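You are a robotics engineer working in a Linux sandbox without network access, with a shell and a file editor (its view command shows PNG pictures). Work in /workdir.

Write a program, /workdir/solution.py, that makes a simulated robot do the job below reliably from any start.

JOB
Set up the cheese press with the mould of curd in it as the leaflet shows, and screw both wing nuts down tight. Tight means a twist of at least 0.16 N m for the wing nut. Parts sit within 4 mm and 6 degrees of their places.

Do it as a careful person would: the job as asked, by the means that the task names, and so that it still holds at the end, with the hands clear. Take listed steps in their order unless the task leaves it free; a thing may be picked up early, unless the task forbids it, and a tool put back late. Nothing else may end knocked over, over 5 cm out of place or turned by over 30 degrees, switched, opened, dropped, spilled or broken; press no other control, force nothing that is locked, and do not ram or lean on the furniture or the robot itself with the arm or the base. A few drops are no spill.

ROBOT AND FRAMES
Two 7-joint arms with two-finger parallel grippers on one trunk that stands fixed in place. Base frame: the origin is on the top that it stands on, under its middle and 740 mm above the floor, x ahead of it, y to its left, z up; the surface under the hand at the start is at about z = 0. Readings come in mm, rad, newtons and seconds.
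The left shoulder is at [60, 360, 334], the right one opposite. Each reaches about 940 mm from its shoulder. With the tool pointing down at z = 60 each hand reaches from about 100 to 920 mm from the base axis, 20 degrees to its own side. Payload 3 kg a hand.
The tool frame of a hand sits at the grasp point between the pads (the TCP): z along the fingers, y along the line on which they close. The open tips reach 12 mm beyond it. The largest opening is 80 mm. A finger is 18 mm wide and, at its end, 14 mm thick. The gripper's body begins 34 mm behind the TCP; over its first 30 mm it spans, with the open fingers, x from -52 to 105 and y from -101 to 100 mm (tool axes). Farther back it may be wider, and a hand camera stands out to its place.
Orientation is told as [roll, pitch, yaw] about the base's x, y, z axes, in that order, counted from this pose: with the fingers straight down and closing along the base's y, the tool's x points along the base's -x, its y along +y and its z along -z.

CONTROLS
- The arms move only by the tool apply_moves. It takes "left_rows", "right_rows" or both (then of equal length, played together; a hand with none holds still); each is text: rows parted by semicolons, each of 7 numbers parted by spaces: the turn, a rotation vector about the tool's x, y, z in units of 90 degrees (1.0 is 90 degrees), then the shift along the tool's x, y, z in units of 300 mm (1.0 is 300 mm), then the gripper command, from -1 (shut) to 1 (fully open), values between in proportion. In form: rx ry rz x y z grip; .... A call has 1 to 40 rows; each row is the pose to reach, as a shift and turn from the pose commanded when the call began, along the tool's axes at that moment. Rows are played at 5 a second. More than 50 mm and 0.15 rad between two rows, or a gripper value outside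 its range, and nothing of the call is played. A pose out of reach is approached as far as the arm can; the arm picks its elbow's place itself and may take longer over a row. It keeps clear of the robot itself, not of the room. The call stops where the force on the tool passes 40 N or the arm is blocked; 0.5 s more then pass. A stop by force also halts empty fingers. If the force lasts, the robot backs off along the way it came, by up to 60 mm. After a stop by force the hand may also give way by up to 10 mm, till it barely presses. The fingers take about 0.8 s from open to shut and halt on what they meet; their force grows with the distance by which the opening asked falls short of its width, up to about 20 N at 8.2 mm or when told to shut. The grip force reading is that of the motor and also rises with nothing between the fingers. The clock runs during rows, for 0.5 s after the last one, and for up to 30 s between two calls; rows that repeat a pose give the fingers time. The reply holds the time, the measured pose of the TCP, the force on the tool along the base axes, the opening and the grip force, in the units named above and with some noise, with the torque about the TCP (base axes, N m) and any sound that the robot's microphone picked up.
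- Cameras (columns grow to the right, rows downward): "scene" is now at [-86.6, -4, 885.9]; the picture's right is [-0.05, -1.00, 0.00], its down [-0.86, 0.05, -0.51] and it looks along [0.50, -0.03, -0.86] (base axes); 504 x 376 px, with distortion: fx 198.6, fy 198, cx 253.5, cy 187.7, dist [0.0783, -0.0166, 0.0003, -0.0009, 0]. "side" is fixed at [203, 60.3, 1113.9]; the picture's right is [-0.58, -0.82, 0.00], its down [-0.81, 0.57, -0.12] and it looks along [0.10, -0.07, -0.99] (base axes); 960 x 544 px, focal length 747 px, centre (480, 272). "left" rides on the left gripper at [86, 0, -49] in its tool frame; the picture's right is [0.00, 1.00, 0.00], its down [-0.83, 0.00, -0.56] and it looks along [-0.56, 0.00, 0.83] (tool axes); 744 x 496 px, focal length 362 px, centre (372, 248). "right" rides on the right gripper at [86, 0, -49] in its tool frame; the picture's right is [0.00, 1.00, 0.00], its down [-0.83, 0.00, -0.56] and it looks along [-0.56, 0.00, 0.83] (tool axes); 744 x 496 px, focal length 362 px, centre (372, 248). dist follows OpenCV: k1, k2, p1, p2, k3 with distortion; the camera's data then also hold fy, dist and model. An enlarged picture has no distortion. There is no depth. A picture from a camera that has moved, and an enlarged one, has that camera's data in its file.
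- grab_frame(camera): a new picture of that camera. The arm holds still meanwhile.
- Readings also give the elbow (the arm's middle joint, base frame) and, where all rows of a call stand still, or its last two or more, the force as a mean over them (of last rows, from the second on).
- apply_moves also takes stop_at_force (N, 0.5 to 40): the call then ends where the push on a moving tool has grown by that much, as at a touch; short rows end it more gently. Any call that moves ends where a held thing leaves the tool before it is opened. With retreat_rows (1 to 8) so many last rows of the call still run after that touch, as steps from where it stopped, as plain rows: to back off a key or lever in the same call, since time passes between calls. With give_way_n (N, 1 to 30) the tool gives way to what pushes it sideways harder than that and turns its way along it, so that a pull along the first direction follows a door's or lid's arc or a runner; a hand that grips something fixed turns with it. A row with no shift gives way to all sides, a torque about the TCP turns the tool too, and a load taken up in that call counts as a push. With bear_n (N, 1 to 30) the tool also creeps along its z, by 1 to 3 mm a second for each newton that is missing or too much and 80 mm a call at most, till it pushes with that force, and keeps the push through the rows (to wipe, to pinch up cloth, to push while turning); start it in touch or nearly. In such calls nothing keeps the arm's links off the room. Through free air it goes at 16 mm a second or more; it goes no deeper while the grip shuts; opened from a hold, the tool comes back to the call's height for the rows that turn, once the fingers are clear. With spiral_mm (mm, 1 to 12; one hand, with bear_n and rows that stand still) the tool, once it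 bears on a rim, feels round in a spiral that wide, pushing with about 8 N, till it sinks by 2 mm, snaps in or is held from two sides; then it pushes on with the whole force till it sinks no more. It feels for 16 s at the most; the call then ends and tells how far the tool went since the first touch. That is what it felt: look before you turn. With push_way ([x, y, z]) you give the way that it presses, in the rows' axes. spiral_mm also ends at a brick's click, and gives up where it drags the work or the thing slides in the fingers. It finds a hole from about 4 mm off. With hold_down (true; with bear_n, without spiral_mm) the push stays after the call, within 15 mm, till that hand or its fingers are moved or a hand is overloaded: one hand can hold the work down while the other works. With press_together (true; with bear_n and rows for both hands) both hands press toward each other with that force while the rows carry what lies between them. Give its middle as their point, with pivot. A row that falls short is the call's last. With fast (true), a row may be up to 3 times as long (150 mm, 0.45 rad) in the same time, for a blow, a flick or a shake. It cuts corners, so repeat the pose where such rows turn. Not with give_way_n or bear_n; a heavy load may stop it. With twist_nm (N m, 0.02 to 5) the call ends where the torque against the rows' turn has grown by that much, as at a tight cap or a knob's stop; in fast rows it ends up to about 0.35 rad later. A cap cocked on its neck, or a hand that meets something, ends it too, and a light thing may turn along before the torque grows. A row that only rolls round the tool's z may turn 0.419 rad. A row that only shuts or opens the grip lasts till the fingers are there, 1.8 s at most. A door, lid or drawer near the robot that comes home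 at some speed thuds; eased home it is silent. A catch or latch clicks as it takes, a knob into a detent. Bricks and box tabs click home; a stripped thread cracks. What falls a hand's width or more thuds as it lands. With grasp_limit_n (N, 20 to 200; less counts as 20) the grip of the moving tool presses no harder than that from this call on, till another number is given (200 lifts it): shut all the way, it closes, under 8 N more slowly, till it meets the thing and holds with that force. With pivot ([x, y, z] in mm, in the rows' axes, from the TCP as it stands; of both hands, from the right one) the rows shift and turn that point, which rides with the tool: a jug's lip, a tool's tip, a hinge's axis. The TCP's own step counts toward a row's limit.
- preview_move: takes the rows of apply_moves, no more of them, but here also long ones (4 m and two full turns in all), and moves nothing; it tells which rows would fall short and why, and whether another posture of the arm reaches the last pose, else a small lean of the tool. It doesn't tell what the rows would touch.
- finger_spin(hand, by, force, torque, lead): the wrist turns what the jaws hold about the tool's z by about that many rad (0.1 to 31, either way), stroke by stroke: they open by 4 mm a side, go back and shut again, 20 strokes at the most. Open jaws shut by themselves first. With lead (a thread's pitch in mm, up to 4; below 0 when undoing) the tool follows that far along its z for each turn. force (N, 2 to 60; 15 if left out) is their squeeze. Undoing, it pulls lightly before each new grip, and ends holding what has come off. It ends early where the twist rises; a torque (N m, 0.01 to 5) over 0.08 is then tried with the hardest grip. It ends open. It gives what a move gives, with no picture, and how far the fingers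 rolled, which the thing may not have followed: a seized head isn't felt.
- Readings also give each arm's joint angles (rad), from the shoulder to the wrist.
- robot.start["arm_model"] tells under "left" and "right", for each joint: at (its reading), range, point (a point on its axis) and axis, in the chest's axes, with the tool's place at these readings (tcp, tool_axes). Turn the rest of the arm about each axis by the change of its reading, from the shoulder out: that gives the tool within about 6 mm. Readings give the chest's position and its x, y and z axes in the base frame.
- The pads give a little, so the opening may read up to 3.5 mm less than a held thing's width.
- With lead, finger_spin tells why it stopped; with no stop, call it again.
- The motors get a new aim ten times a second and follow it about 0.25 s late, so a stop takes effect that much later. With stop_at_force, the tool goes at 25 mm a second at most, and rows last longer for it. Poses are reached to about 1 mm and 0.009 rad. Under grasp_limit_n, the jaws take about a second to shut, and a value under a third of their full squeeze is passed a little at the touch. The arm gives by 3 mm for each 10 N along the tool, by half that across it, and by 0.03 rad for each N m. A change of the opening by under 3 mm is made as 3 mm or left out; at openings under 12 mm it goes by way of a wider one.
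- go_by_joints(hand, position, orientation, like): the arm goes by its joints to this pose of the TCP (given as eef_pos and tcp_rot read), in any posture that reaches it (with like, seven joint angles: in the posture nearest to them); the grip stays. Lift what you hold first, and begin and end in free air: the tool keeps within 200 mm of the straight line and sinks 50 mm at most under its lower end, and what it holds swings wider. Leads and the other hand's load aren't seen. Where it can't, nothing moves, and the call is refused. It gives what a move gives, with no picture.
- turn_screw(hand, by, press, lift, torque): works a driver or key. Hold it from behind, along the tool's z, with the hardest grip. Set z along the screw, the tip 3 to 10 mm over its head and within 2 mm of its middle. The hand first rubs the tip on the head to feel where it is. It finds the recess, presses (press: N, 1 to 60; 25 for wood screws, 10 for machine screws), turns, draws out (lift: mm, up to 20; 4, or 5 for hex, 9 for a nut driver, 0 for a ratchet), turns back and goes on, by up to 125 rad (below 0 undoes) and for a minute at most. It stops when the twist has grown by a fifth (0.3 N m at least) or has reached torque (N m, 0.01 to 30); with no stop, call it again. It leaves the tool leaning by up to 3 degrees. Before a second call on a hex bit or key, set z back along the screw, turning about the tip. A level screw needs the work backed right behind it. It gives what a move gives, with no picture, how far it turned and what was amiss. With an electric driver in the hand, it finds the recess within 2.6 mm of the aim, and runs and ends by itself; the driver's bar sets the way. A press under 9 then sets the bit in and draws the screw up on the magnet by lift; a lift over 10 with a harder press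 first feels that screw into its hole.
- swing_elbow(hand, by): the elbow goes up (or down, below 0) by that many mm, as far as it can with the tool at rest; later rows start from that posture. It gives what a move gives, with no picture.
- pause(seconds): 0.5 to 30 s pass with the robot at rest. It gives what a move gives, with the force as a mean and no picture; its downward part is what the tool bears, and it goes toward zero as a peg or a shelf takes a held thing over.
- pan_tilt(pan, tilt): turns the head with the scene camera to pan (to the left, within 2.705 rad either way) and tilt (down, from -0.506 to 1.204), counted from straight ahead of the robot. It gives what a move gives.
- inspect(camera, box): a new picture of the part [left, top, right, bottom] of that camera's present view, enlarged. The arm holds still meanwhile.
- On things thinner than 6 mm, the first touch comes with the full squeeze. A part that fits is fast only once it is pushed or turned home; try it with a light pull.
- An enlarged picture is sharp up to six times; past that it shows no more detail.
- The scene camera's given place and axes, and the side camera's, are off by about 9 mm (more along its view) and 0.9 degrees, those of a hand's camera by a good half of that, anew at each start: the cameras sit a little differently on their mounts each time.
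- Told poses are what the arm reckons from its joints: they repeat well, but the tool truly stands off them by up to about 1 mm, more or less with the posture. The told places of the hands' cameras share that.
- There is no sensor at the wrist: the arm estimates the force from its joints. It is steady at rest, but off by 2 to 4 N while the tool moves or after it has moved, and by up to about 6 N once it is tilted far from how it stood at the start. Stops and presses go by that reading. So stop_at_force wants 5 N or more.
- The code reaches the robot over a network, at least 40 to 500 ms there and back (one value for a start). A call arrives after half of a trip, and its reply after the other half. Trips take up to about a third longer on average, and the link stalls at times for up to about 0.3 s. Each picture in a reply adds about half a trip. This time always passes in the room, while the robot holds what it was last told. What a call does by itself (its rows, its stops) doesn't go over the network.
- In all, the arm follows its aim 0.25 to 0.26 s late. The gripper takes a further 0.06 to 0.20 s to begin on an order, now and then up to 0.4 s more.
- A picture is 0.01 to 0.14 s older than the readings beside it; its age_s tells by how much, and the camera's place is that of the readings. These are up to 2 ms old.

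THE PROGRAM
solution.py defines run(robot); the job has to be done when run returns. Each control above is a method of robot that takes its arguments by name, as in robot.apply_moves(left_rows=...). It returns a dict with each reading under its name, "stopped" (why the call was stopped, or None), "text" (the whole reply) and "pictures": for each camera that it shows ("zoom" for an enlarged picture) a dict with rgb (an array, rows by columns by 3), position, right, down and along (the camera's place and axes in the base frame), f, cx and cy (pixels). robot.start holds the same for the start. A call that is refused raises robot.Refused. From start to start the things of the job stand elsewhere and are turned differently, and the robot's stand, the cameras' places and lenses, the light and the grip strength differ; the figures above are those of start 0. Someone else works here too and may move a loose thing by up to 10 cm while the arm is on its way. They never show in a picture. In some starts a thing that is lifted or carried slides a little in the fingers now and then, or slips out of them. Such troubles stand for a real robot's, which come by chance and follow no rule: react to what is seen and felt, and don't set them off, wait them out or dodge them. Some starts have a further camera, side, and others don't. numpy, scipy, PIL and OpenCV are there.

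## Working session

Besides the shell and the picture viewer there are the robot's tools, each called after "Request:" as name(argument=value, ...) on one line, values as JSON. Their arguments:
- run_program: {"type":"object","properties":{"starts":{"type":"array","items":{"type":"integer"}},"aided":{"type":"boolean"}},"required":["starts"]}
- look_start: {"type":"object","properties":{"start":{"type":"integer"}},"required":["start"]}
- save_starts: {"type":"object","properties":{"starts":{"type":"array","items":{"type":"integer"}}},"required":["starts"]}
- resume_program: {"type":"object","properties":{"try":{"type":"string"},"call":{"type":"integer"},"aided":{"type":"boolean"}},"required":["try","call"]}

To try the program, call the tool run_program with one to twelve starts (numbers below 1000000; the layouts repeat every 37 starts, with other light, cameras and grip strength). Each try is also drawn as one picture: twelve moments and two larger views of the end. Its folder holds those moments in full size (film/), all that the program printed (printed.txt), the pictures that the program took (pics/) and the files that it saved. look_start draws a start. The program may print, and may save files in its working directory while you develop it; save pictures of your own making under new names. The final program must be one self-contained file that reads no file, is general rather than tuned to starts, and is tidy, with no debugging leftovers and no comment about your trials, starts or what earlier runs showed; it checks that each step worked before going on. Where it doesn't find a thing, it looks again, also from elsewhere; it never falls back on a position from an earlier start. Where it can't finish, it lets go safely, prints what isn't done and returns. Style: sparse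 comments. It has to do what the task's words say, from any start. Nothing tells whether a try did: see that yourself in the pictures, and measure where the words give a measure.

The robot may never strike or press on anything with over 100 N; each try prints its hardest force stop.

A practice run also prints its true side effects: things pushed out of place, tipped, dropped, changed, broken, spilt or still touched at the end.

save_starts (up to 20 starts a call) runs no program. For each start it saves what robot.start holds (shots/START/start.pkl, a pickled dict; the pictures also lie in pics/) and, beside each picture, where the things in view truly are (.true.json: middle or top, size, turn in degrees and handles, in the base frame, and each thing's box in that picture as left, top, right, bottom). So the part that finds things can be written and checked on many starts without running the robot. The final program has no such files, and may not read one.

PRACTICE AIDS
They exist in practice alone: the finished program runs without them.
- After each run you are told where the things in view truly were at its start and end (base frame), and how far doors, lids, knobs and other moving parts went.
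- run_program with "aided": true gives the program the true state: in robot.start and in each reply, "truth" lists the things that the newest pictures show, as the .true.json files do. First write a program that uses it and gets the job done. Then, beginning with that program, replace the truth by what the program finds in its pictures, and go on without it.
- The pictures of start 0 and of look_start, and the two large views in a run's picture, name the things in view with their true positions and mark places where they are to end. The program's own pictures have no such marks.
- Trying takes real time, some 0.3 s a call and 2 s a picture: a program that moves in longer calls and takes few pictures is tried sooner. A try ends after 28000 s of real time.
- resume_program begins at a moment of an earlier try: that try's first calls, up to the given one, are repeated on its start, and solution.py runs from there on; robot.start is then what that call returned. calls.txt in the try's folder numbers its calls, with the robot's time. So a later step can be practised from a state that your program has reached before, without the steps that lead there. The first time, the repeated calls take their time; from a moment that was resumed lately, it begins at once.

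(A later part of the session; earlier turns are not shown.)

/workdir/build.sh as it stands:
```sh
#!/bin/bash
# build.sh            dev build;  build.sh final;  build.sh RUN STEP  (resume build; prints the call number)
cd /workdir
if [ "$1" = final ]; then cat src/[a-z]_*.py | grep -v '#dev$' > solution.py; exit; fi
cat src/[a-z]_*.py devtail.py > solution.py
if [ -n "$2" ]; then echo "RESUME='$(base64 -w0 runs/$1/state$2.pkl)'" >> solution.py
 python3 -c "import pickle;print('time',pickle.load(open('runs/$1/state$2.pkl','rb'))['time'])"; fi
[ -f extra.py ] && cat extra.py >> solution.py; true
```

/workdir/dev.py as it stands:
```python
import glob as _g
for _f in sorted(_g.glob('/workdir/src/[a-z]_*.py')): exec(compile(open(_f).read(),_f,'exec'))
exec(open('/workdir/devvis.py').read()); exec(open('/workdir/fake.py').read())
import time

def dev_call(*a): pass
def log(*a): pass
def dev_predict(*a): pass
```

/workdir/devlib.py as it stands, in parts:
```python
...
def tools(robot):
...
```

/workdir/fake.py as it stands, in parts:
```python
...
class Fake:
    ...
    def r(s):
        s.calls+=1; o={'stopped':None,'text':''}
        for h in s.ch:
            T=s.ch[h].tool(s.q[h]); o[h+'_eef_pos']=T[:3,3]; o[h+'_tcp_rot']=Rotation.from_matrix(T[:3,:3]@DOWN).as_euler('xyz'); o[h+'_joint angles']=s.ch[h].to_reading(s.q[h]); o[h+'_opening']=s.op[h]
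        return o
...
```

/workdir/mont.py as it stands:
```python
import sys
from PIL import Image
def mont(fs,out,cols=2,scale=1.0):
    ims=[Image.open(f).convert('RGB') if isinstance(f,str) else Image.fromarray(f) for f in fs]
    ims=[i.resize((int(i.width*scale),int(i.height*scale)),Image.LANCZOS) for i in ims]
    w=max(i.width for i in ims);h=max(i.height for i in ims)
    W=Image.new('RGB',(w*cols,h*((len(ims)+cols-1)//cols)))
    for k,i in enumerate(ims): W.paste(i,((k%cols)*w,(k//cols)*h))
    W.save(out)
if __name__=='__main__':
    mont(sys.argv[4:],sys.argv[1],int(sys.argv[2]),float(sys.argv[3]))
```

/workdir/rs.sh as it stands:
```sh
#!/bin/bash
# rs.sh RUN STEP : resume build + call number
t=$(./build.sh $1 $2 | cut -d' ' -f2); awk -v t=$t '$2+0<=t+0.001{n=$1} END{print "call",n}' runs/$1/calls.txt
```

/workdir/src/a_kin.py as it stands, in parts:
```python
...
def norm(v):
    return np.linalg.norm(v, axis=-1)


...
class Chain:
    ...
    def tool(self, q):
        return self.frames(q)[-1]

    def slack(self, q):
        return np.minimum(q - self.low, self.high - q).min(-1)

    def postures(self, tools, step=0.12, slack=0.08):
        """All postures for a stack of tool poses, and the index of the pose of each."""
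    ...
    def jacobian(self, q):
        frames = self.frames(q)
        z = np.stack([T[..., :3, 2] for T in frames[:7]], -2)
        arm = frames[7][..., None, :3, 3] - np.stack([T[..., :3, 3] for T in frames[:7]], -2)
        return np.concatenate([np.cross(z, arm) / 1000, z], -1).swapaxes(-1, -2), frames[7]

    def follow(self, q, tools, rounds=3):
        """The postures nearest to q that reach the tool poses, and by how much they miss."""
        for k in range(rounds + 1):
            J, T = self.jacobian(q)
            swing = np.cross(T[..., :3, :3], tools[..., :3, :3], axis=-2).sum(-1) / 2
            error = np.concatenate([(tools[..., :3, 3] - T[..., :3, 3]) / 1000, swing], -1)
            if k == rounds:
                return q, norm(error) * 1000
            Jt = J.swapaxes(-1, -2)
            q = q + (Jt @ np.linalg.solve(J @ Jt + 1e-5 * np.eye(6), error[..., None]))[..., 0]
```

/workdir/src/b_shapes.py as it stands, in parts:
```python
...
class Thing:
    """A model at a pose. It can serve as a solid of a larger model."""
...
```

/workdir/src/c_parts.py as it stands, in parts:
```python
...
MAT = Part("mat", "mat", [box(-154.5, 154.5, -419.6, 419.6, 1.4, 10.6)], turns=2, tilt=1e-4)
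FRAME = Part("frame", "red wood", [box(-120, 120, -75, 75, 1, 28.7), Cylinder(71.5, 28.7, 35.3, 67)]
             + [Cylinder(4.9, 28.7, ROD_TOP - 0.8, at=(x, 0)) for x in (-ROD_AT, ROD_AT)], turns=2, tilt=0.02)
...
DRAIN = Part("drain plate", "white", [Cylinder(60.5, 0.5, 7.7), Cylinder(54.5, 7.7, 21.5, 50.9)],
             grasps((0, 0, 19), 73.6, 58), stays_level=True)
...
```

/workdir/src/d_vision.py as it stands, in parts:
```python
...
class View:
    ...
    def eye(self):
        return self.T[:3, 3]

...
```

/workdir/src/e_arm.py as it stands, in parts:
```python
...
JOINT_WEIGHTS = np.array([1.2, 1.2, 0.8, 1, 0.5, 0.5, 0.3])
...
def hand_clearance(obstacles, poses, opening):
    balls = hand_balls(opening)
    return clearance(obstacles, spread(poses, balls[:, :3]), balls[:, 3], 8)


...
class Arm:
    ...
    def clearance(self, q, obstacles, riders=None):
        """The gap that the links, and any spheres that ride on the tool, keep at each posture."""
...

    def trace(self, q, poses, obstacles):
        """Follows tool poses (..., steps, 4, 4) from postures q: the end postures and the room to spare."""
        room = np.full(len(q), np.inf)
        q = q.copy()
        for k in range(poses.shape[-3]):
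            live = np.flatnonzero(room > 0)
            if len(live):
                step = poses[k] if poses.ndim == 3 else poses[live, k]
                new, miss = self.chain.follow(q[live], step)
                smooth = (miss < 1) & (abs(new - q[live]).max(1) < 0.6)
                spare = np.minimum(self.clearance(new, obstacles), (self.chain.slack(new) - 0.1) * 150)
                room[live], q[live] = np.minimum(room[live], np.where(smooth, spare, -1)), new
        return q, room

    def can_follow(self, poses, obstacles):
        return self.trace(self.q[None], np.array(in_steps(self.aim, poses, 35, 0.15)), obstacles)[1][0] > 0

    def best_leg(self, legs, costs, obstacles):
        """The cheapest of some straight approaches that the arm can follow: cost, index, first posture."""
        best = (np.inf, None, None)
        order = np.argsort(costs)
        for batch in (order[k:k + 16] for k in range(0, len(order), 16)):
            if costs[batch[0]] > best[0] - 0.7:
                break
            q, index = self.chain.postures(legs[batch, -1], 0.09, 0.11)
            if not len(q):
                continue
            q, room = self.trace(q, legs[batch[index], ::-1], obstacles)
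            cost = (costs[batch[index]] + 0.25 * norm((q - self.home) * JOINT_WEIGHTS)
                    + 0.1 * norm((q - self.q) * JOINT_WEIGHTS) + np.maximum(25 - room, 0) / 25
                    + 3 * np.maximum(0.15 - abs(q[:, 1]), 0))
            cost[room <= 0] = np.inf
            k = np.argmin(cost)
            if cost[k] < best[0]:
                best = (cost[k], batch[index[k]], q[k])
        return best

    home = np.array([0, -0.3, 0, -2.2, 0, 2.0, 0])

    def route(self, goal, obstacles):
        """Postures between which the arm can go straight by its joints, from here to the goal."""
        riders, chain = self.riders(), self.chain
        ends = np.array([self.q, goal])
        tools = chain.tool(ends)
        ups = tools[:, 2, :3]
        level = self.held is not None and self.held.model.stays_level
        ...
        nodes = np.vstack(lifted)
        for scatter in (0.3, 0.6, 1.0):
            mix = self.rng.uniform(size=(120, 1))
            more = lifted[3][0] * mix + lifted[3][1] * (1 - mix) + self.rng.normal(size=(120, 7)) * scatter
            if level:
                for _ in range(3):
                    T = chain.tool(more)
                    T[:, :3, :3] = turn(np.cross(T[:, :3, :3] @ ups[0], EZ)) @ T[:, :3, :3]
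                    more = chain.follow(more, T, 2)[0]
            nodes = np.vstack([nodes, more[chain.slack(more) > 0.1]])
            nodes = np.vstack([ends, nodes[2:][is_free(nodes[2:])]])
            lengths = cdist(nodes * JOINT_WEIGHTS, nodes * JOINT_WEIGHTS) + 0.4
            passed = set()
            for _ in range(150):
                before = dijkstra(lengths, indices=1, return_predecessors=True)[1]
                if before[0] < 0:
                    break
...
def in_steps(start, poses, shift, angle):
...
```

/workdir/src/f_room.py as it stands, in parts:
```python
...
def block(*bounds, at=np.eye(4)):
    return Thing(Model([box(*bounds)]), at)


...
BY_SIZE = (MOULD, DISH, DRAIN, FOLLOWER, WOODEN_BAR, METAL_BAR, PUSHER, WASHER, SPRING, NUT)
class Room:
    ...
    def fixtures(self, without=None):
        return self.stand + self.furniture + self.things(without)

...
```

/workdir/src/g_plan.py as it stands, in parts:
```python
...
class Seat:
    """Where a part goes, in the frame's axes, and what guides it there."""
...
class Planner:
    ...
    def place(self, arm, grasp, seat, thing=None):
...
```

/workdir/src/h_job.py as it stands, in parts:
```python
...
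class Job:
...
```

```bash
cd /workdir; cat src/d_vision.py
```

```text
# ---------------------------------------------------------------- pictures

# Hue (degrees), saturation and lightness beside the mat's, then the spread across the hue, along it and in lightness.
COLOURS = {"mat": (162, 0.13, 0, 0.035, 0.05, 0.3), "table": (-51, 0.5, 0.2, 0.035, 0.11, 0.4),
           "red wood": (-41, 0.53, 0.1, 0.04, 0.13, 0.35), "pale wood": (-57, 0.33, 0.5, 0.03, 0.06, 0.35),
           "brass": (-73, 0.68, -0.15, 0.09, 0.25, 0.55), "curd": (-80, 0.27, 0.5, 0.035, 0.06, 0.3),
           "blue": (143, 0.44, 0, 0.05, 0.14, 0.4), "green": (-144, 0.5, 0.1, 0.06, 0.13, 0.4),
           "red": (-6, 1.15, -0.8, 0.17, 0.4, 0.7), "white": (0, 0, 0.8, 0.035, 0.035, 0.3),
           "steel": (100, 0.02, 0.35, 0.035, 0.035, 0.3), "black": (120, 0.03, -0.65, 0.04, 0.04, 0.3)}
GREY = np.array([0.12, -0.04, 0])
TONE_LOW, TONE_STEP, TONE_BINS = np.array([-0.9, -1.6, -2.2]), np.array([0.02, 0.02, 0.15]), (140, 115, 25)


def tones(rgb):
    red, green, blue = np.moveaxis(np.log(rgb + np.float32(4)), -1, 0)
    return np.stack([red - green, blue - green, green], -1)


def colour_tables():
    """For each colour, the chance that a pixel of a given tone shows it."""
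    tone = np.indices(TONE_BINS).reshape(3, -1).T * TONE_STEP + TONE_LOW - GREY
    density = {}
    for name, (hue, saturation, lightness, across, along, light) in COLOURS.items():
        miss = (tone @ turn(EZ * np.radians(hue)) - (saturation, 0, lightness)) / (along, across, light)
        density[name] = (1 + (miss ** 2).sum(1) / 8) ** -5.5 / (along * across * light)
    total = sum(density.values()) + 1
    return {name: (value / total).astype(np.float32) for name, value in density.items()}


COLOUR_TABLES = colour_tables()


class Camera:
    """Where a camera sits on its hand, and in what tone it shows the mat."""

    def __init__(self, mount):
        self.told = self.mount = mount
        self.tint = np.array([-0.13, 0.06, 4.37])

    def balance(self, views, mat):
        points, seen = apply(mat.T, np.mgrid[-140:141:10, -400:401:10, MAT_TOP:MAT_TOP + 1].reshape(3, -1).T), []
        for view in views:
            uv = view.project(points)[0]
            if view.camera is self:
                seen += list(tones(sample(view.smooth(0.7), uv[None])[0, view.shows(uv)]))
        for tolerance in (0.15, 0.08, 0.05):
            alike = [tone for tone in seen if norm((tone - self.tint) * (1, 1, 0.15)) < tolerance]
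            self.tint = np.median(alike + [self.tint], 0)


class View:
    """A picture from a hand's camera, and whatever of the hand was in its way."""

    def __init__(self, picture, tool, camera, blockers=()):
        self.picture, self.tool, self.camera, self.blockers = picture, tool, camera, list(blockers)
        self.rgb, self.f = picture["rgb"], picture["f"]
        self.centre = np.array([picture["cx"], picture["cy"]]) - 0.5
        self.size = np.array(self.rgb.shape[1::-1])
        self.cache = {}

    @property
    def T(self):
        return self.tool @ self.camera.mount

    @property
    def eye(self):
        return self.T[:3, 3]

    def project(self, points):
        P = (points - self.eye) @ self.T[:3, :3]
        depth = np.maximum(P[..., 2], 1e-3)
        return P[..., :2] * self.f / depth[..., None] + self.centre, depth

    def shows(self, uv, border=2):
        return ((uv >= border) & (uv <= self.size - 1 - border)).all(-1)

    def rays(self, uv):
        uv = (np.asarray(uv, float) - self.centre) / self.f
        return unit(np.concatenate([uv, np.ones_like(uv[..., :1])], -1)) @ self.T[:3, :3].T

    def at_height(self, uv, z):
        d = self.rays(uv)
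        return self.eye + d * ((z - self.eye[2]) / np.minimum(d[..., 2], -1e-3))[..., None]

    def hidden(self, points, others=()):
        out = np.zeros(len(points), bool)
        for thing in [*self.blockers, *others] if len(points) else []:
            out |= thing.hides(points, self.eye)
        return out

    def smooth(self, blur):
        level = int(max(round(2 * np.log2(blur / 0.7)), 0))
        if level not in self.cache:
            self.cache[level] = cv2.GaussianBlur(self.rgb.astype(np.float32), (0, 0), 0.7 * 2 ** (level / 2))
        return self.cache[level]


    def from_hand(self):
        """The same picture in the axes of the tool, for a look at what it holds."""
        return View(self.picture, np.eye(4), self.camera, [Thing(self.blockers[0].model)])

    def likeness(self, colour):
        """Two layers: how well each pixel matches the colour, and whether it counts."""
        key = (colour, *self.camera.tint)
        if key not in self.cache:
            bins = np.rint((tones(self.smooth(0.7)) - self.camera.tint - TONE_LOW) / TONE_STEP).astype(int)
            table = sum(COLOUR_TABLES[name] for name in colour.split(" or "))
            match = table[np.ravel_multi_index(np.moveaxis(bins, -1, 0), TONE_BINS, "clip")]
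            clear = np.full(match.shape, 255, np.uint8)
            for thing in self.blockers:
                for solid in thing.model.solids:
                    uv = np.clip(self.project(apply(thing.T, solid.corners()))[0], -2e4, 2e4)
                    cv2.fillConvexPoly(clear, cv2.convexHull(uv.astype(np.int32)), 0)
            self.cache[key] = np.dstack([(match * clear).astype(np.uint8), clear])
        return self.cache[key]


def sample(image, uv, border=cv2.BORDER_REPLICATE):
    flat = np.clip(uv.reshape(len(uv), -1, 2), -1e4, 1e4).astype(np.float32)
    return cv2.remap(image, flat, None, cv2.INTER_LINEAR, borderMode=border).reshape(uv.shape[:-1] + image.shape[2:])


def share(colour, points, views):
    """How far the pictures agree that each point has the colour."""
    total = sum(sample(view.likeness(colour), view.project(points)[0], cv2.BORDER_CONSTANT) / np.float32(255)
                for view in views)
    return total[..., 0] / np.maximum(total[..., 1], 0.5)


# ------------------------------------------------------------ edge fitting

TAPS = 14


def edge_peaks(view, uv, normal, step):
    """For each tap along each normal: the place (in taps) and weight of the nearest edge."""
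    taps = np.arange(-TAPS - 2, TAPS + 3)
    tangent = normal[:, ::-1] * (1, -1)
    side = np.array([-1.5, 0, 1.5])[:, None, None] * tangent[:, None, None]
    grid = uv[:, None, None] + step * (side + taps[:, None] * normal[:, None, None])
    strip = sample(view.smooth(0.8 * step), grid)
    across = norm((strip[:, :, 2:] - strip[:, :, :-2]).mean(1))
    along = norm(strip[:, 2] - strip[:, 0])[:, 2:-2] * 2 / 3
    a, b, c = across[:, :-2], across[:, 1:-1], across[:, 2:]
    faint = 0.06 * (strip[:, 1, 2:-2].mean(-1) + 16)
    weight = (b * b / (b * b + 2 * along ** 2 + 1e-9)) ** 2 * b * b / (b * b + faint ** 2)
    peak = (b > a) & (b >= c) & (weight > 0.12)
    place = taps[2:-2] + 0.5 * (c - a) / np.maximum(2 * b - a - c, 1e-9)
    index = np.arange(2 * TAPS + 1)
    before = np.maximum.accumulate(np.where(peak, index, -99), 1)
    after = np.minimum.accumulate(np.where(peak, index, 199)[:, ::-1], 1)[:, ::-1]
    nearest = np.clip(np.where(index - before <= after - index, before, after), 0, 2 * TAPS)
    return (np.take_along_axis(np.where(peak, place, 99), nearest, 1),
            np.take_along_axis(weight * peak, nearest, 1))


def edge_points(model, T, view, others, spacing):
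    """Visible edge points: pixels, normals, and how they move with a shift and turn of the part."""
    P, D = model.edges(apply(inv(T), view.eye), spacing)
    P, D = apply(T, P), D @ T[:3, :3].T
    uv, depth = view.project(P)
    keep = view.shows(uv, 4) & (depth > 20) & (norm(np.cross(D, unit(P - view.eye))) > 0.2)
    keep[keep] = ~view.hidden(P[keep], others)
    P, D, uv, depth = P[keep], D[keep], uv[keep], depth[keep]
    tangent = unit(view.project(P + 0.05 * D)[0] - uv)
    normal = tangent[:, ::-1] * (1, -1)
    slope = np.column_stack([normal * view.f, -((uv - view.centre) * normal).sum(1)]) / depth[:, None]
    slope = slope @ view.T[:3, :3].T
    return uv, normal, np.hstack([slope, np.cross(P - apply(T, model.middle), slope)])


class Fit(Thing):
    """A thing as found: the share of its edges that the pictures show, and how firmly they fix its pose."""

    def __init__(self, model, T, support=0.0, count=0, firmness=np.zeros((6, 6))):
        super().__init__(model, T)
        self.support, self.count, self.firmness = support, count, firmness


def nudge(model, T, delta):
    middle, R = apply(T, model.middle), turn(delta[3:])
    return pose(middle + delta[:3] - R @ middle, R) @ T


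def fit(model, guess, views, shift, tilt, others=(), finest=0.15, starts=24, points=1.0):
    """Moves a model from its guessed pose until its edges lie on those in the pictures.

    shift (mm) and tilt (rad) tell how far off the guess may be, per axis or for all three.
    """
    sigma = np.concatenate([np.broadcast_to(shift, 3), np.broadcast_to(tilt, 3)]).astype(float)
    lever = np.repeat([1, 0.7 * model.reach], 3)
    spacing = (0.35 * model.reach ** 0.62 + 0.3) / points
    rng = np.random.default_rng(1)
    T, scope, last = guess, (sigma * lever).max(), False
    for _ in range(8):
        rows = []
        for view in views:
            uv, normal, J = edge_points(model, T, view, others, spacing)
            if len(uv) >= 8:
                scale = np.median(norm(J[:, :3]))
                step = max(max(scope * 2.4 / TAPS, finest) * scale, 0.7)
                rows.append((J * sigma / step, *edge_peaks(view, uv, normal, step),
                             np.full(len(uv), step / scale)))
        if not rows:
            return Fit(model, T)
        J, place, weight, grain = (np.concatenate(a) for a in zip(*rows))
        done = offset(model, guess, T) / sigma
        x = rng.normal(size=(1 if last else starts, 6)) * np.minimum(scope / (sigma * lever), 1) * 0.8
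        x[0] = 0
        trust = min(40 * len(rows) / len(J), 1)
        line = np.arange(len(J))
        for width in (1.6, 1.2, 1, 1) if last else (4, 3, 2.2, 1.6, 1.2, 1, 1):
            d = x @ J.T
            tap = np.clip(np.rint(d).astype(int) + TAPS, 0, 2 * TAPS)
            miss = place[line, tap] - d
            hit = weight[line, tap] * np.exp(-0.5 * (miss / width) ** 2)
            H = (J.T * (hit * trust)[:, None]) @ J + np.eye(6)
            x = x + np.linalg.solve(H, ((hit * trust * miss) @ J - x - done)[..., None])[..., 0]
        best = np.argmax(hit.sum(1) * trust - 0.25 * ((x + done) ** 2).sum(1))
        T = nudge(model, T, x[best] * sigma)
        if last:
            break
        last = scope * 2.4 / TAPS <= grain.min() * 1.01 and grain.min() <= max(finest, 0.7 / scale) * 1.01
        scope = max(scope * 0.3, 0.01)
    return Fit(model, T, hit[best].mean(), len(J), (H[best] - np.eye(6)) / np.outer(sigma, sigma))


def offset(model, T, new):
    return np.concatenate([apply(new, model.middle) - apply(T, model.middle), rotvec(new[:3, :3] @ T[:3, :3].T)])


def calibrate(cameras, views, things, doubt):
    """Corrects the cameras' mounts so that all pictures agree on the things, and tells where those then are.

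    The first thing lies flat on the table.
    """
    size = 6 * (len(cameras) + len(things))
    seen = []
    for view, (k, thing) in itertools.product(views, enumerate(things)):
        found = fit(thing.model, thing.T, [view], doubt, doubt / 400, things[:k] + things[k + 1:], finest=0.4)
        if found.support > 0.35 and found.count > 30:
            R, A, m = view.T[:3, :3], np.zeros((6, size)), 6 * cameras.index(view.camera)
            A[:3, m:m + 3] = A[3:, m + 3:m + 6] = -R
            A[:3, m + 3:m + 6] = np.cross(thing.middle - view.eye, R, axis=0)
            A[:, 6 * (len(cameras) + k):][:, :6] = np.eye(6)
            slack = np.diag([0.4] * 3 + [0.002] * 3) ** 2
            firmness = np.linalg.solve(np.eye(6) + found.firmness @ slack, found.firmness)
            seen.append((A, firmness, offset(thing.model, thing.T, found.T)))
    prior = np.array([6, 6, 6, 0.015, 0.015, 0.015] * len(cameras)
                     + [30, 30, 0.1, 1e-4, 1e-4, 0.1] + [30, 30, 30, 0.2, 0.2, 0.2] * (len(things) - 1)) ** -2.0
    x = np.zeros(size)
    for tolerance in (1e4, 300, 30, 8, 8, 8):
        H, g = np.diag(prior), np.zeros(size)
        for A, firmness, d in seen:
            weight = 1 / (1 + (d - A @ x) @ firmness @ (d - A @ x) / tolerance)
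            H, g = H + weight * A.T @ firmness @ A, g + weight * A.T @ firmness @ d
        x = np.linalg.solve(H, g)
    x = x.reshape(-1, 6)
    for camera, d in zip(cameras, x):
        camera.mount = camera.mount @ pose(d[:3], turn(d[3:]))
    return [Thing(thing.model, nudge(thing.model, thing.T, d)) for thing, d in zip(things, x[len(cameras):])]


# ----------------------------------------------------------------- finding

TABLE_TOP = np.array([[70, -680], [720, 680]])


def ground(mat, points):
    """The height of the table or the mat under some points."""
    if mat is None:
        return np.zeros(points.shape[:-1])
    return MAT_TOP * (abs(apply(mat.back, points)[..., :2]) < MAT.high[:2]).all(-1)


def set_down(part, R, places, mat):
    """Poses at which the part, turned by R, rests with its middle over the places."""
    T = np.tile(np.eye(4), (len(places), 1, 1))
    T[:, :3, :3] = R
    T[:, :2, 3] = places[:, :2] - (T[:, :3, :3] @ part.middle)[:, :2]
    corners = spread(T, part.corners)
    T[:, 2, 3] = (ground(mat, corners) - corners[..., 2]).max(1) + part.low[2]
    return T


def attitudes(part):
    """The ways in which a part may lie, close enough together to search by."""
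    count = int(2 * PI * part.reach / (3 + part.reach / 30)) // 2 * 2
    found = []
    for rest in part.rests:
        upright = rest[2, 2] > 0.99
        steps = 1 if upright and part.round else count // 2 if upright or part.round else count
        found += [turn(EZ * 2 * PI * k / count) @ rest for k in range(steps)]
    return np.array(found)


def likely_places(part, views, mat, bounds, obstacles, count):
    """Where the colours, seen from above, best match the part's footprint: pairs of place and attitude."""
    cell = np.clip(part.reach / 14, 2, 8)
    border = part.reach + 2 * cell
    grid = np.stack(np.meshgrid(*[np.arange(a - border, b + border, cell) for a, b in bounds.T], [0],
                                indexing="ij"), -1)[:, :, 0]
    grid[..., 2] = ground(mat, grid) + part.level
    match = share(part.colour, grid, views).astype(np.float32)
    half, turned = int(border / cell), attitudes(part)
    scores = []
    for R in turned:
        inside = np.zeros((2 * half + 1,) * 2, np.uint8)
        for solid in part.solids:
            outline = ((solid.corners() - part.middle) @ R.T)[:, 1::-1] / cell + half
            cv2.fillConvexPoly(inside, cv2.convexHull(np.rint(outline * 16).astype(np.int32)), 1, shift=4)
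        around = cv2.dilate(inside, np.ones((7, 7), np.uint8)) - cv2.dilate(inside, np.ones((3, 3), np.uint8))
        scores.append(cv2.filter2D(match, -1, inside / inside.sum() - 0.8 * around / around.sum()))
    score, best, found = np.max(scores, 0), np.argmax(scores, 0), []
    score[((grid[..., :2] < bounds[0]) | (grid[..., :2] > bounds[1])).any(-1)] = 0
    while len(found) < count and score.max() > max([0.04] + [0.3 * f[0] for f in found]):
        peak = np.unravel_index(np.argmax(score), score.shape)
        if clearance(obstacles, grid[peak][None], 0) > 4:
            found.append((score[peak], grid[peak], turned[best[peak]]))
        score[norm(grid[..., :2] - grid[peak][:2]) < min(part.reach, 60)] = 0
    return [f[1:] for f in found]


def resting_poses(part, R, place, mat):
    """The level pose at a place and, over the mat's edge, the lowest leaning one."""
    level = moved(set_down(part, R, place[None], mat)[0], EZ * part.raised)
    if part.tilt < 0.1:
        return [level]
    leans = [mat.T[:3, axis] * angle for axis in (0, 1) for angle in np.linspace(-0.3, 0.3, 21)]
    leaning = set_down(part, turn(leans) @ R, np.tile(place, (len(leans), 1)), mat)
    lowest = leaning[np.argmin(spread(leaning, part.middle[None])[:, 0, 2] - 12 * norm(np.array(leans)))]
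    return [level, lowest] if lowest[2, 2] < 0.999 else [level]


def likely_poses(part, place, views, mat):
    """Poses near a place at which the part's body falls on its colour in all pictures."""
    rng, turned = np.random.default_rng(2), attitudes(part)
    T = set_down(part, turned, np.tile(place, (len(turned), 1)), mat)
    for scatter, keep in ((4, 24), (3, 16), (2, 12), (1.2, 12), (0.7, 12)):
        step = rng.normal(size=(len(T), 60, 6)) * scatter * np.repeat([1, 0.8 / part.reach], 3)
        step[:, 0] = 0
        R = turn(step[..., 3:].reshape(-1, 3)).reshape(len(T), -1, 3, 3) @ T[:, None, :3, :3]
        tried = np.tile(T[:, None], (1, 60, 1, 1))
        tried[..., :3, :3] = R
        tried[..., :3, 3] = spread(T, part.middle[None]) + step[..., :3] - R @ part.middle
        score = share(part.colour, spread(tried, part.body), views).mean(-1)
        order = np.argsort(-score.max(1))[:keep]
        T = tried[order, score.argmax(1)[order]]
    found = []
    for candidate in T:
        if all(part.apart(candidate, other) > 6 for other in found):
            found.append(candidate)
    return found[:3]


def trust(thing, views):
    """How well a fit's edges and colour agree with the pictures."""
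    return thing.support * np.sqrt(share(thing.model.colour, apply(thing.T, thing.model.body)[None], views).mean())


def find(part, views, mat, count=1, bounds=TABLE_TOP, others=(), avoid=(), doubt=0):
    """Up to so many parts of a kind that lie loose within the bounds, the surest first."""
    found = []
    for place, R in likely_places(part, views, mat, bounds, [*others, *avoid], count + 2):
        if len(part.rests) > 1:
            guesses = likely_poses(part, place, views, mat)
        else:
            guesses = resting_poses(part, R, place, mat)
        shift = 2 + part.reach / 25 + doubt
        tilt = np.minimum((0.1, 0.1, 0.1), (part.tilt, part.tilt, shift / part.reach))
        fits = [fit(part, T, views, shift, tilt, others, finest=0.3 + doubt / 4) for T in guesses]
        best = max(fits, key=lambda thing: trust(thing, views))
        found.append(fit(part, best.T, views, shift / 2, tilt / 2, others, finest=0.3 + doubt / 4))
    kept = []
    for thing in sorted(found, key=lambda thing: -trust(thing, views)):
        if trust(thing, views) > 0.15 and all(norm(thing.middle - k.middle) > 15 for k in kept):
            kept.append(thing)
    return kept[:count]
```

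```bash
cd /workdir; ls runs | tail -8; cat runs/016_start0/printed.txt | tail -40; tail -22 runs/016_start0/calls.txt | cut -c1-220
```

```text
013_start69
013_start71
014_start39
014_start43
014_start47
014_start63
015_start0
016_start0
[107] === STEP 1 drain plate
[118]   posture left [ 1.13 -0.54 -0.83 -2.4  -0.47  2.03  0.15] got [ 1.07 -0.51 -0.78 -2.4  -0.43  2.05  0.12]
[120]   s1 locate 0.64/271 0.50
[122]   s2 locate 0.58/248 0.38
[122] pick drain plate left [462.09 326.22  23.23] tilt 0.00
[130] opening 73.30 73.60
[133]   s3 hold 0.59/166 0.59 0.59 [ 0.26  0.5  -0.12  0.12 -0.45 -0.  ] [ 0.26  0.5  -0.14  0.13 -0.47 -0.  ]
[136]   posture left [ 0.79 -0.47 -1.33 -2.52 -0.67  2.29  1.17] got [ 0.76 -0.42 -1.29 -2.53 -0.61  2.33  1.13]
[138]   s4 press 0.69/217 [ 0.64 -1.34  0.   -0.   -0.    0.28]
[140]   s5 hold 0.55/166 0.55 0.55 [-0.01 -0.05  0.02 -0.   -0.06 -0.  ] [-0.01 -0.05  0.02 -0.   -0.07 -0.  ]
[140]   s6 guide 0.66/459 [ 0.29  0.15  0.98  0.   -0.   -0.  ]
[146]   s7 hold 0.57/166 0.57 0.57 [ 0.04  0.05 -0.07 -0.02 -0.01 -0.  ] [ 0.04  0.05 -0.07 -0.02 -0.01 -0.  ]
[146]   s8 guide 0.59/585 [ 0.27  0.15  0.97  0.   -0.   -0.  ]
[148]   stop apply_moves the arm was blocked (hand on something outside); t [ 1.7 -0.4 -1.9] [ 0.23  0.18 -1.04 -2.67  0.42  2.73  1.42]
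Traceback (most recent call last):
  File "solution.py", line 1726, in run
    dev_job(robot).run()  #dev
    ~~~~~~~~~~~~~~~~~~^^
  File "solution.py", line 1722, in run
    self.do_step(index)
    ~~~~~~~~~~~~^^^^^^^
  File "solution.py", line 1708, in do_step
    return self.install(way.arm, seat)
           ~~~~~~~~~~~~^^^^^^^^^^^^^^^
  File "solution.py", line 1681, in install
    arm.move(tool_at(seat.entry + 10), tool_at(seat.entry + 4), speed=30)
    ~~~~~~~~^^^^^^^^^^^^^^^^^^^^^^^^^^^^^^^^^^^^^^^^^^^^^^^^^^^^^^^^^^^^^
  File "solution.py", line 1159, in move
    raise Setback(f"the {self.side} arm stopped: {stop}")
<run_path>.Setback: the left arm stopped: stopped in row 2 (left hand): the arm was blocked (hand on something outside); the commanded pose is now the measured one
73 118.1 s go_by_joints
74 120.3 s go_by_joints
75 120.4 s inspect
76 121.8 s apply_moves
77 121.9 s inspect
78 124.2 s apply_moves
79 129.7 s apply_moves
80 130.5 s apply_moves
81 131.8 s apply_moves
82 133.4 s apply_moves
83 133.5 s inspect
84 135.5 s go_by_joints
85 137.5 s go_by_joints
86 137.5 s grab_frame
87 138.3 s apply_moves
88 138.4 s inspect
89 140.4 s apply_moves
90 140.4 s inspect
91 140.5 s inspect
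92 145.6 s apply_moves
93 145.7 s grab_frame
94 147.8 s apply_moves
```

```bash
cd /workdir; cat devvis.py fake.py /tmp/p.py; ls runs/016_start0 runs/016_start0/film
```

```text
import json,glob,os,pickle,sys
from PIL import Image
from mont import mont
np.set_printoptions(suppress=True,linewidth=170,precision=3)
def loadv(f,fix=np.eye(4)):
    c=json.load(open(f[:-4]+'.json')); c['rgb']=np.array(Image.open(f).convert('RGB')); return View(c,camera_pose(c),Camera(fix))
def draw(view,items,k=1,others=(),crop=0,sp=None):
    im=cv2.resize(view.rgb,None,fx=k,fy=k,interpolation=cv2.INTER_CUBIC); allp=[]
    for t in items:
        uv,n,J=edge_points(t.model,t.T,view,[o for o in others if o is not t],sp or (0.35*t.model.reach**.62+.3)/1.5); allp.append(uv)
        for p in uv: cv2.circle(im,tuple((((p+.5)*k-.5)*16).astype(int)),12,(255,0,255),-1,cv2.LINE_AA,4)
    if crop:
        c=view.project(items[0].middle)[0]*k; im=cv2.getRectSubPix(im,(crop,crop),tuple(map(float,np.rint(c)+.5)))
    return im
KIND={'cheese press frame':FRAME,'whey dish':DISH,'drain plate':DRAIN,'mould of curd':MOULD,'round follower':FOLLOWER,'pusher block':PUSHER,'wooden press bar':WOODEN_BAR,'metal top bar':METAL_BAR,'thick washer':WASHER,'pressure spring':SPRING,'wing nut':NUT}
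def true_mat(truth):
    w=[t for t in truth if 'wooden' in t['name']][0]['centre']; m=[t for t in truth if 'metal' in t['name']][0]['centre']
    a=np.arctan2(-(w[0]-m[0]),w[1]-m[1]); return pose(((w[0]+m[0])/2,(w[1]+m[1])/2,0),turn(EZ*a))
def true_thing(t,mat=None):
    m=KIND[t['name']]; R=turn(EZ*np.radians(t['yaw'])); tl=np.radians(t['tilt'])
    if m in(PUSHER,SPRING) and t['tilt']>60: R=R@turn(EY*PI/2)
    elif m is NUT and t['tilt']>60: R=R@ON_SIDE
    elif t['tilt']>3 and mat is not None:
        R=turn(mat[:3,1]*tl*np.sign(t['centre'][0]-mat[0,3]))@R
    return Thing(m,pose(np.array(t['centre'])-R@m.middle,R))
def survey(n,cal=True):
    d=pickle.load(open(f'/workdir/surveys/{n}.pkl','rb')); cams={s:Camera([v[3] for v in d['views'] if v[0]==s][0]) for s in('left','right')}
    if cal and os.path.exists(f'/workdir/surveys/{n}.npy'):
        for c,m in zip(cams.values(),np.load(f'/workdir/surveys/{n}.npy')): c.mount=m
    return d,list(cams.values()),[View(v[1],v[2],cams[v[0]],[Thing(fingers(80),v[2])]) for v in d['views']]
SURVEYS=sorted(int(os.path.basename(f)[:-4]) for f in glob.glob('/workdir/surveys/*.pkl'))
# kinematic stand-in for the robot (no physics, no pictures)
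import pickle
class Fake:
    class Refused(Exception): pass
    def __init__(s,n):
        s.start=pickle.load(open(f'/workdir/shots/{n}/start.pkl','rb')); s.ch={h:Chain(h,s.start) for h in('left','right')}
        s.q={h:s.ch[h].from_reading(s.start[h+'_joint angles']) for h in s.ch}; s.op={h:80. for h in s.ch}; s.calls=0
        s.mount={h:inv(s.ch[h].tool(s.q[h]))@camera_pose(s.start['pictures'][h]) for h in s.ch}
    def r(s):
        s.calls+=1; o={'stopped':None,'text':''}
        for h in s.ch:
            T=s.ch[h].tool(s.q[h]); o[h+'_eef_pos']=T[:3,3]; o[h+'_tcp_rot']=Rotation.from_matrix(T[:3,:3]@DOWN).as_euler('xyz'); o[h+'_joint angles']=s.ch[h].to_reading(s.q[h]); o[h+'_opening']=s.op[h]
        return o
    def go_by_joints(s,hand,position,orientation,like): s.q[hand]=s.ch[hand].from_reading(like); return s.r()
    def apply_moves(s,**k):
        for h in s.ch:
            if h+'_rows' in k:
                A=s.ch[h].tool(s.q[h])
                for row in k[h+'_rows'].split(';'):
                    v=np.array(row.split(),float); s.q[h]=s.ch[h].follow(s.q[h],A@pose(v[3:6]*300,turn(v[:3]*PI/2)))[0]; s.op[h]=(v[6]+1)*40
        return s.r()
    def grab_frame(s,camera):
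        C=s.ch[camera].tool(s.q[camera])@s.mount[camera]; p=dict(s.start['pictures'][camera]); p.update(position=C[:3,3],right=C[:3,0],down=C[:3,1],along=C[:3,2]); return {'pictures':{camera:p}}
exec(open('dev.py').read())
def truth(n):
    out=[]
    for f in sorted(glob.glob(f'shots/{n}/pics/*.true.json')):
        for t in json.load(open(f))['things']:
            if t['name'] in KIND and not any(o['name']==t['name'] and o['centre']==t['centre'] for o in out): out.append(t)
    return out
def world(n):
    tr=truth(n); r=Room(Fake(n))
    if not any('wooden' in t['name'] for t in tr) or not any('metal' in t['name'] for t in tr): return None
    M=true_mat(tr); r.mat=Thing(MAT,M); th=[]
    for t in tr:
        x=true_thing(t,M)
        if x.model is NUT and t['tilt']>60:
            R=turn(EZ*np.radians(t['yaw']))@(turn(EX*np.radians(t['tilt'])) if t['tilt']>100 else turn(EY*(.37 if t['foot_top_z'][0]<5 else 0))@ON_SIDE)
            x=Thing(NUT,pose(np.array(t['centre'])-R@NUT.middle,R))
        th.append(x)
    r.frame=[t for t in th if t.model is FRAME][0]; r.loose=[t for t in th if t.model is not FRAME]
    r.furniture=[block(-400,1000,-1200,1200,-50,0),block(0,120,25,515,-20,345,at=M@pose((157.5,0,0),turn(EY*.42))),block(-155,155,-420,420,-10,12,at=M),block(365,900,-1200,1200,0,1100,at=M)]+rests_under(r.loose)
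    for a in r.arms: r.robot.q[a.side]=r.park_posture(a)
    r.readings={**r.readings,**r.robot.r()}
    return r
def desc(w):
    G=w.leg[-1]; return f"{w.arm.side[0]}{w.cost:.1f}"
def pitch(g): return int(round(np.degrees(np.arcsin(np.clip(g.T[2,0],-1,1)))))
if __name__=='__main__':
  for n in [int(a) for a in sys.argv[1:]]:
    r=world(n)
    if r is None: print(n,'skip'); continue
    P=Planner(r); line=''; T0=time.time()
    for k in range(len(STEPS)):
        seat=Seat(k,r.stacked); line+=' | '+seat.part.name[:4]; t0=time.time()
        for hop in range(4):
            c=[t for t in r.loose if t.model is seat.part]
            if not c: line+=' unseen'; break
            try: thing,way,rests=P.next_move(c,seat)
            except Setback as e: line+=f' FAIL@{c[0].middle.round()}'; r.loose.remove(c[0]); break
            line+=f' {desc(way)}p{pitch(way.grasp)}'
            if rests is None:
                w=P.place(way.arm,way.grasp,seat,thing); line+=f'>{w.cost:.1f}'; r.loose.remove(thing)
                if seat.part is WASHER: line+=f'd{(r.frame.back@w.leg[-1]@inv(w.grasp.T))[2,3]-seat.z:.0f}'
                break
            w=P.put_down(way.arm,way.grasp,rests,thing); T=w.leg[-1]@inv(w.grasp.T); R=T[:3,:3]
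            if R[2,2]>.9: R=level(T)
            elif seat.part is NUT: R=axes(R[:,2]*(1,1,0),EZ*np.sign(R[2,1]))
            r.loose[r.loose.index(thing)]=Thing(seat.part,set_down(seat.part,R,apply(T,seat.part.middle)[None],r.mat)[0]); line+=f'~{np.degrees(np.arccos(T[2,2])):.0f}'
        if time.time()-t0>15: line+=f' [{time.time()-t0:.0f}s]'
        r.stacked.append(Thing(seat.part,seat.T))
    print(n,line,round(time.time()-T0),flush=True)
runs/016_start0:
calls.txt
film
film.png
pics
printed.txt
s001.jpg
s002.jpg
s003.jpg
s004.jpg
s005.jpg
s006.jpg
s007.jpg
s008.jpg
solution.py
state1.pkl

runs/016_start0/film:
00_0s.png
01_11s.png
02_23s.png
03_35s.png
04_61s.png
05_73s.png
06_80s.png
07_93s.png
08_105s.png
09_120s.png
10_137s.png
11_148s.png
```

View /workdir/runs/016_start0/film/11_148s.png

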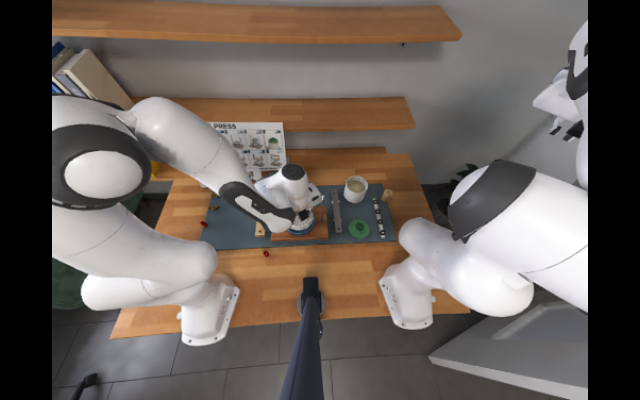

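```bash
cd /workdir; cat > /tmp/q.py <<'E'
exec(open('dev.py').read())
def load(run,k,n=0):
    st=pickle.load(open(f'runs/{run}/state{k}.pkl','rb')); job=Job(Fake(n)); r=job.room
    PARTS={p.name:p for p in BY_SIZE}
    for a,v in zip(r.arms,st['arms']): a.camera.told,a.camera.mount,a.camera.tint,a.aim,a.jaws=v
    r.mat,r.frame=Thing(MAT,st['mat']),Thing(FRAME,st['frame']); r.loose,r.stacked=([Thing(PARTS[n],T) for n,T in st[k]] for k in('loose','stacked'))
    r.furniture=[block(*b,at=T) for b,T in st['furniture']]; return job
if __name__=='__main__':
    job=load('016_start0',1); r=job.room; a=r.arms[0]
    q=np.array([0.23,0.18,-1.04,-2.67,0.42,2.73,1.42]); T=a.chain.tool(q); print(T, r.frame.T)
    print(a.clearance(q[None],r.fixtures()), 'tool in frame',r.frame.back@T)
    seat=Seat(1,r.stacked); r.robot.q['left']=np.array([.76,-.42,-1.29,-2.53,-.61,2.33,1.13]); r.readings={**r.readings,**r.robot.r()}
    w=job.planner.place(a,DRAIN.holds[0],seat); print(w.cost,w.q)
    q=w.q
    for T in w.leg:
        q=a.chain.follow(q,T)[0]; print(T[:3,3],q,a.clearance(q[None],r.fixtures()),hand_clearance(r.fixtures(),T[None],58))
E
OMP_NUM_THREADS=1 python3 /tmp/q.py
```

```text
[[  0.863   0.506   0.007 321.083]
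 [  0.506  -0.863   0.006  39.879]
 [  0.009  -0.002  -1.    108.012]
 [  0.      0.      0.      1.   ]] [[  0.002  -1.      0.002 317.853]
 [  1.      0.002  -0.002  41.47 ]
 [  0.002   0.002   1.     11.806]
 [  0.      0.      0.      1.   ]]
[-2.625] tool in frame [[ 0.507 -0.862  0.004 -1.401]
 [-0.862 -0.507 -0.008 -3.063]
 [ 0.009  0.001 -1.    96.215]
 [ 0.     0.     0.     1.   ]]
1.3458949888622187 [ 0.139 -0.45  -0.981 -2.392 -0.428  2.085  2.049]
[341.562   2.371 306.69 ] [ 0.139 -0.45  -0.981 -2.392 -0.428  2.085  2.049] [40.] [8.]
[296.701  80.393 306.919] [-0.045 -0.739 -0.767 -2.636 -0.537  1.992  2.196] [40.] [8.]
[319.131  41.382 306.804] [ 0.04  -0.598 -0.866 -2.517 -0.502  2.043  2.135] [40.] [8.]
[319.072  41.447 272.947] [ 0.057 -0.547 -0.923 -2.567 -0.517  2.146  2.132] [40.] [8.]
[319.012  41.512 239.09 ] [ 0.088 -0.479 -0.991 -2.608 -0.522  2.257  2.123] [40.] [8.]
[318.953  41.577 205.233] [ 0.143 -0.39  -1.076 -2.641 -0.506  2.379  2.102] [40.] [8.]
[318.893  41.642 171.376] [ 0.244 -0.274 -1.194 -2.667 -0.443  2.514  2.051] [40.] [8.]
[318.833  41.707 137.519] [ 0.503 -0.097 -1.429 -2.691 -0.212  2.665  1.884] [29.091] [6.899]
[318.774  41.772 103.662] [ 2.574 -0.353 -3.659 -2.702 -0.982  2.759  2.433] [-0.56] [6.862]
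[318.714  41.837  69.805] [ 2.328 -0.203 -3.205 -2.68   0.049  2.879  1.697] [-33.146] [6.862]
```

```bash
cd /workdir; python3 - <<'E'
import re
s=open('src/a_kin.py').read()
a=s.index('    def follow(self, q, tools, rounds=3):')
s=s[:a]+'''    def follow(self, q, tools, shares=(1 / 3, 1 / 2, 1, 1)):
        """The postures that the least joint motion from q gives at the tool poses, and by how much they miss."""
        for share in (*shares, None):
            J, T = self.jacobian(q)
            swing = np.cross(T[..., :3, :3], tools[..., :3, :3], axis=-2).sum(-1) / 2
            error = np.concatenate([(tools[..., :3, 3] - T[..., :3, 3]) / 1000, swing], -1)
            if share is None:
                return q, norm(error) * 1000
            Jt = J.swapaxes(-1, -2)
            q = q + share * (Jt @ np.linalg.solve(J @ Jt + 1e-5 * np.eye(6), error[..., None]))[..., 0]

    def self_motion(self, q):
        """The direction in which the joints can move with the tool at rest."""
        return np.linalg.svd(self.jacobian(q)[0])[2][..., -1, :]
'''
open('src/a_kin.py','w').write(s)
s=open('src/e_arm.py').read()
a=s.index('    def trace(self'); b=s.index('    home = np.array')
s=s[:a]+'''    def trace(self, q, poses, obstacles):
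        """Follows tool poses (..., steps, 4, 4) from postures q: the end postures and the room to spare.

        Nearness to a joint's limit and brisk joint motion count as want of room.
        """
        room = np.full(len(q), np.inf)
        q = q.copy()
        for k in range(poses.shape[-3]):
            live = np.flatnonzero(room > 0)
            if len(live):
                step = poses[k] if poses.ndim == 3 else poses[live, k]
                new, miss = self.chain.follow(q[live], step)
                spare = np.min([self.clearance(new, obstacles), (self.chain.slack(new) - 0.1) * 150,
                                (0.36 - abs(new - q[live])[:, :6].max(1)) * 150, (1 - miss) * 100], 0)
                room[live], q[live] = np.minimum(room[live], spare), new
        return q, room

    def can_follow(self, poses, obstacles):
        return self.trace(self.q[None], np.array(in_steps(self.aim, poses, 25, 0.15)), obstacles)[1][0] > -4

    def best_leg(self, legs, costs, obstacles):
        """The cheapest of some straight approaches that the arm can follow: cost, index, first posture."""
        best = (np.inf, None, None)
        order = np.argsort(costs)
        for batch in (order[k:k + 16] for k in range(0, len(order), 16)):
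            if costs[batch[0]] > best[0] - 0.7:
                break
            q, index = self.chain.postures(legs[batch, -1], 0.09, 0.11)
            index = batch[index]
            if not len(q):
                continue
            q, room = self.trace(q, legs[index, ::-1], obstacles)
            cost = (costs[index] + 0.25 * norm((q - self.home) * JOINT_WEIGHTS)
                    + 0.1 * norm((q - self.q) * JOINT_WEIGHTS) + 3 * np.maximum(0.15 - abs(q[:, 1]), 0))
            few = [k for k in np.argsort(cost + np.maximum(1 - room / 25, 0)) if room[k] > 0][:16]
            if not few:
                continue
            swung = np.vstack([q[few] + way * 0.1 * self.chain.self_motion(q[few]) for way in (-1, 1)])
            forward = self.trace(swung, legs[np.tile(index[few], 2)], obstacles)[1].reshape(2, -1).min(0)
            for k, spare in zip(few, np.minimum(room[few], forward)):
                if spare > 0 and cost[k] + max(1 - spare / 25, 0) < best[0]:
                    best = (cost[k] + max(1 - spare / 25, 0), index[k], q[k])
        return best

'''+s[b:]
s=s.replace("chain.follow(more, T, 2)[0]","chain.follow(more, T, (1, 1))[0]")
open('src/e_arm.py','w').write(s)
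E
OMP_NUM_THREADS=1 python3 /tmp/q.py | tail -12; OMP_NUM_THREADS=1 python3 /tmp/p.py 0 10
```

```text
[[  0.863   0.506   0.007 321.083]
 [  0.506  -0.863   0.006  39.879]
 [  0.009  -0.002  -1.    108.012]
 [  0.      0.      0.      1.   ]] [[  0.002  -1.      0.002 317.853]
 [  1.      0.002  -0.002  41.47 ]
 [  0.002   0.002   1.     11.806]
 [  0.      0.      0.      1.   ]]
[-2.625] tool in frame [[ 0.507 -0.862  0.004 -1.401]
 [-0.862 -0.507 -0.008 -3.063]
 [ 0.009  0.001 -1.    96.215]
 [ 0.     0.     0.     1.   ]]
inf None
0  | whey r0.8p0>1.2 | drai r2.2p0>1.5 | moul r0.6p0>0.3 | foll l1.4p0>0.7 | push r0.5p0>0.4 | wood l1.0p0>0.4 | wash l0.8p0>1.1d16 | wash l0.8p0>1.4d16 | spri r0.9p0>0.3 | spri l0.9p15>0.3 | meta r1.5p0>0.5 | wash l0.9p0>0.8d-0 | wash l0.9p0>0.9d8 | wing l0.8p0>0.3 | wing l0.5p0>0.5 21
10  | whey r0.7p0>1.0 | drai r1.0p0>1.3 | moul r0.5p0>0.4 | foll l1.5p0>0.7 | push r0.7p0>0.4 | wood l0.7p8>0.6 | wash r0.5p30>0.7d8 | wash r0.7p30>0.9d8 | spri r0.8p15>0.3 | spri r0.9p0>0.4 | meta r1.7p0>0.5 | wash r0.8p30>0.6d0 | wash r1.4p42>0.7d0 | wing l1.3p64~17 r0.8p0>0.8 | wing FAIL@[495. 372.  11.] 21Traceback (most recent call last):
  File "/tmp/q.py", line 15, in <module>
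    for T in w.leg:
             ^^^^^
TypeError: 'NoneType' object is not iterable
```

```bash
cd /workdir; (OMP_NUM_THREADS=1 nohup python3 /tmp/p.py $(seq 1 9) $(seq 11 36) > /tmp/plan_all.txt 2>&1 &); ./rs.sh 015_start0 1
```

```text
call 67
```

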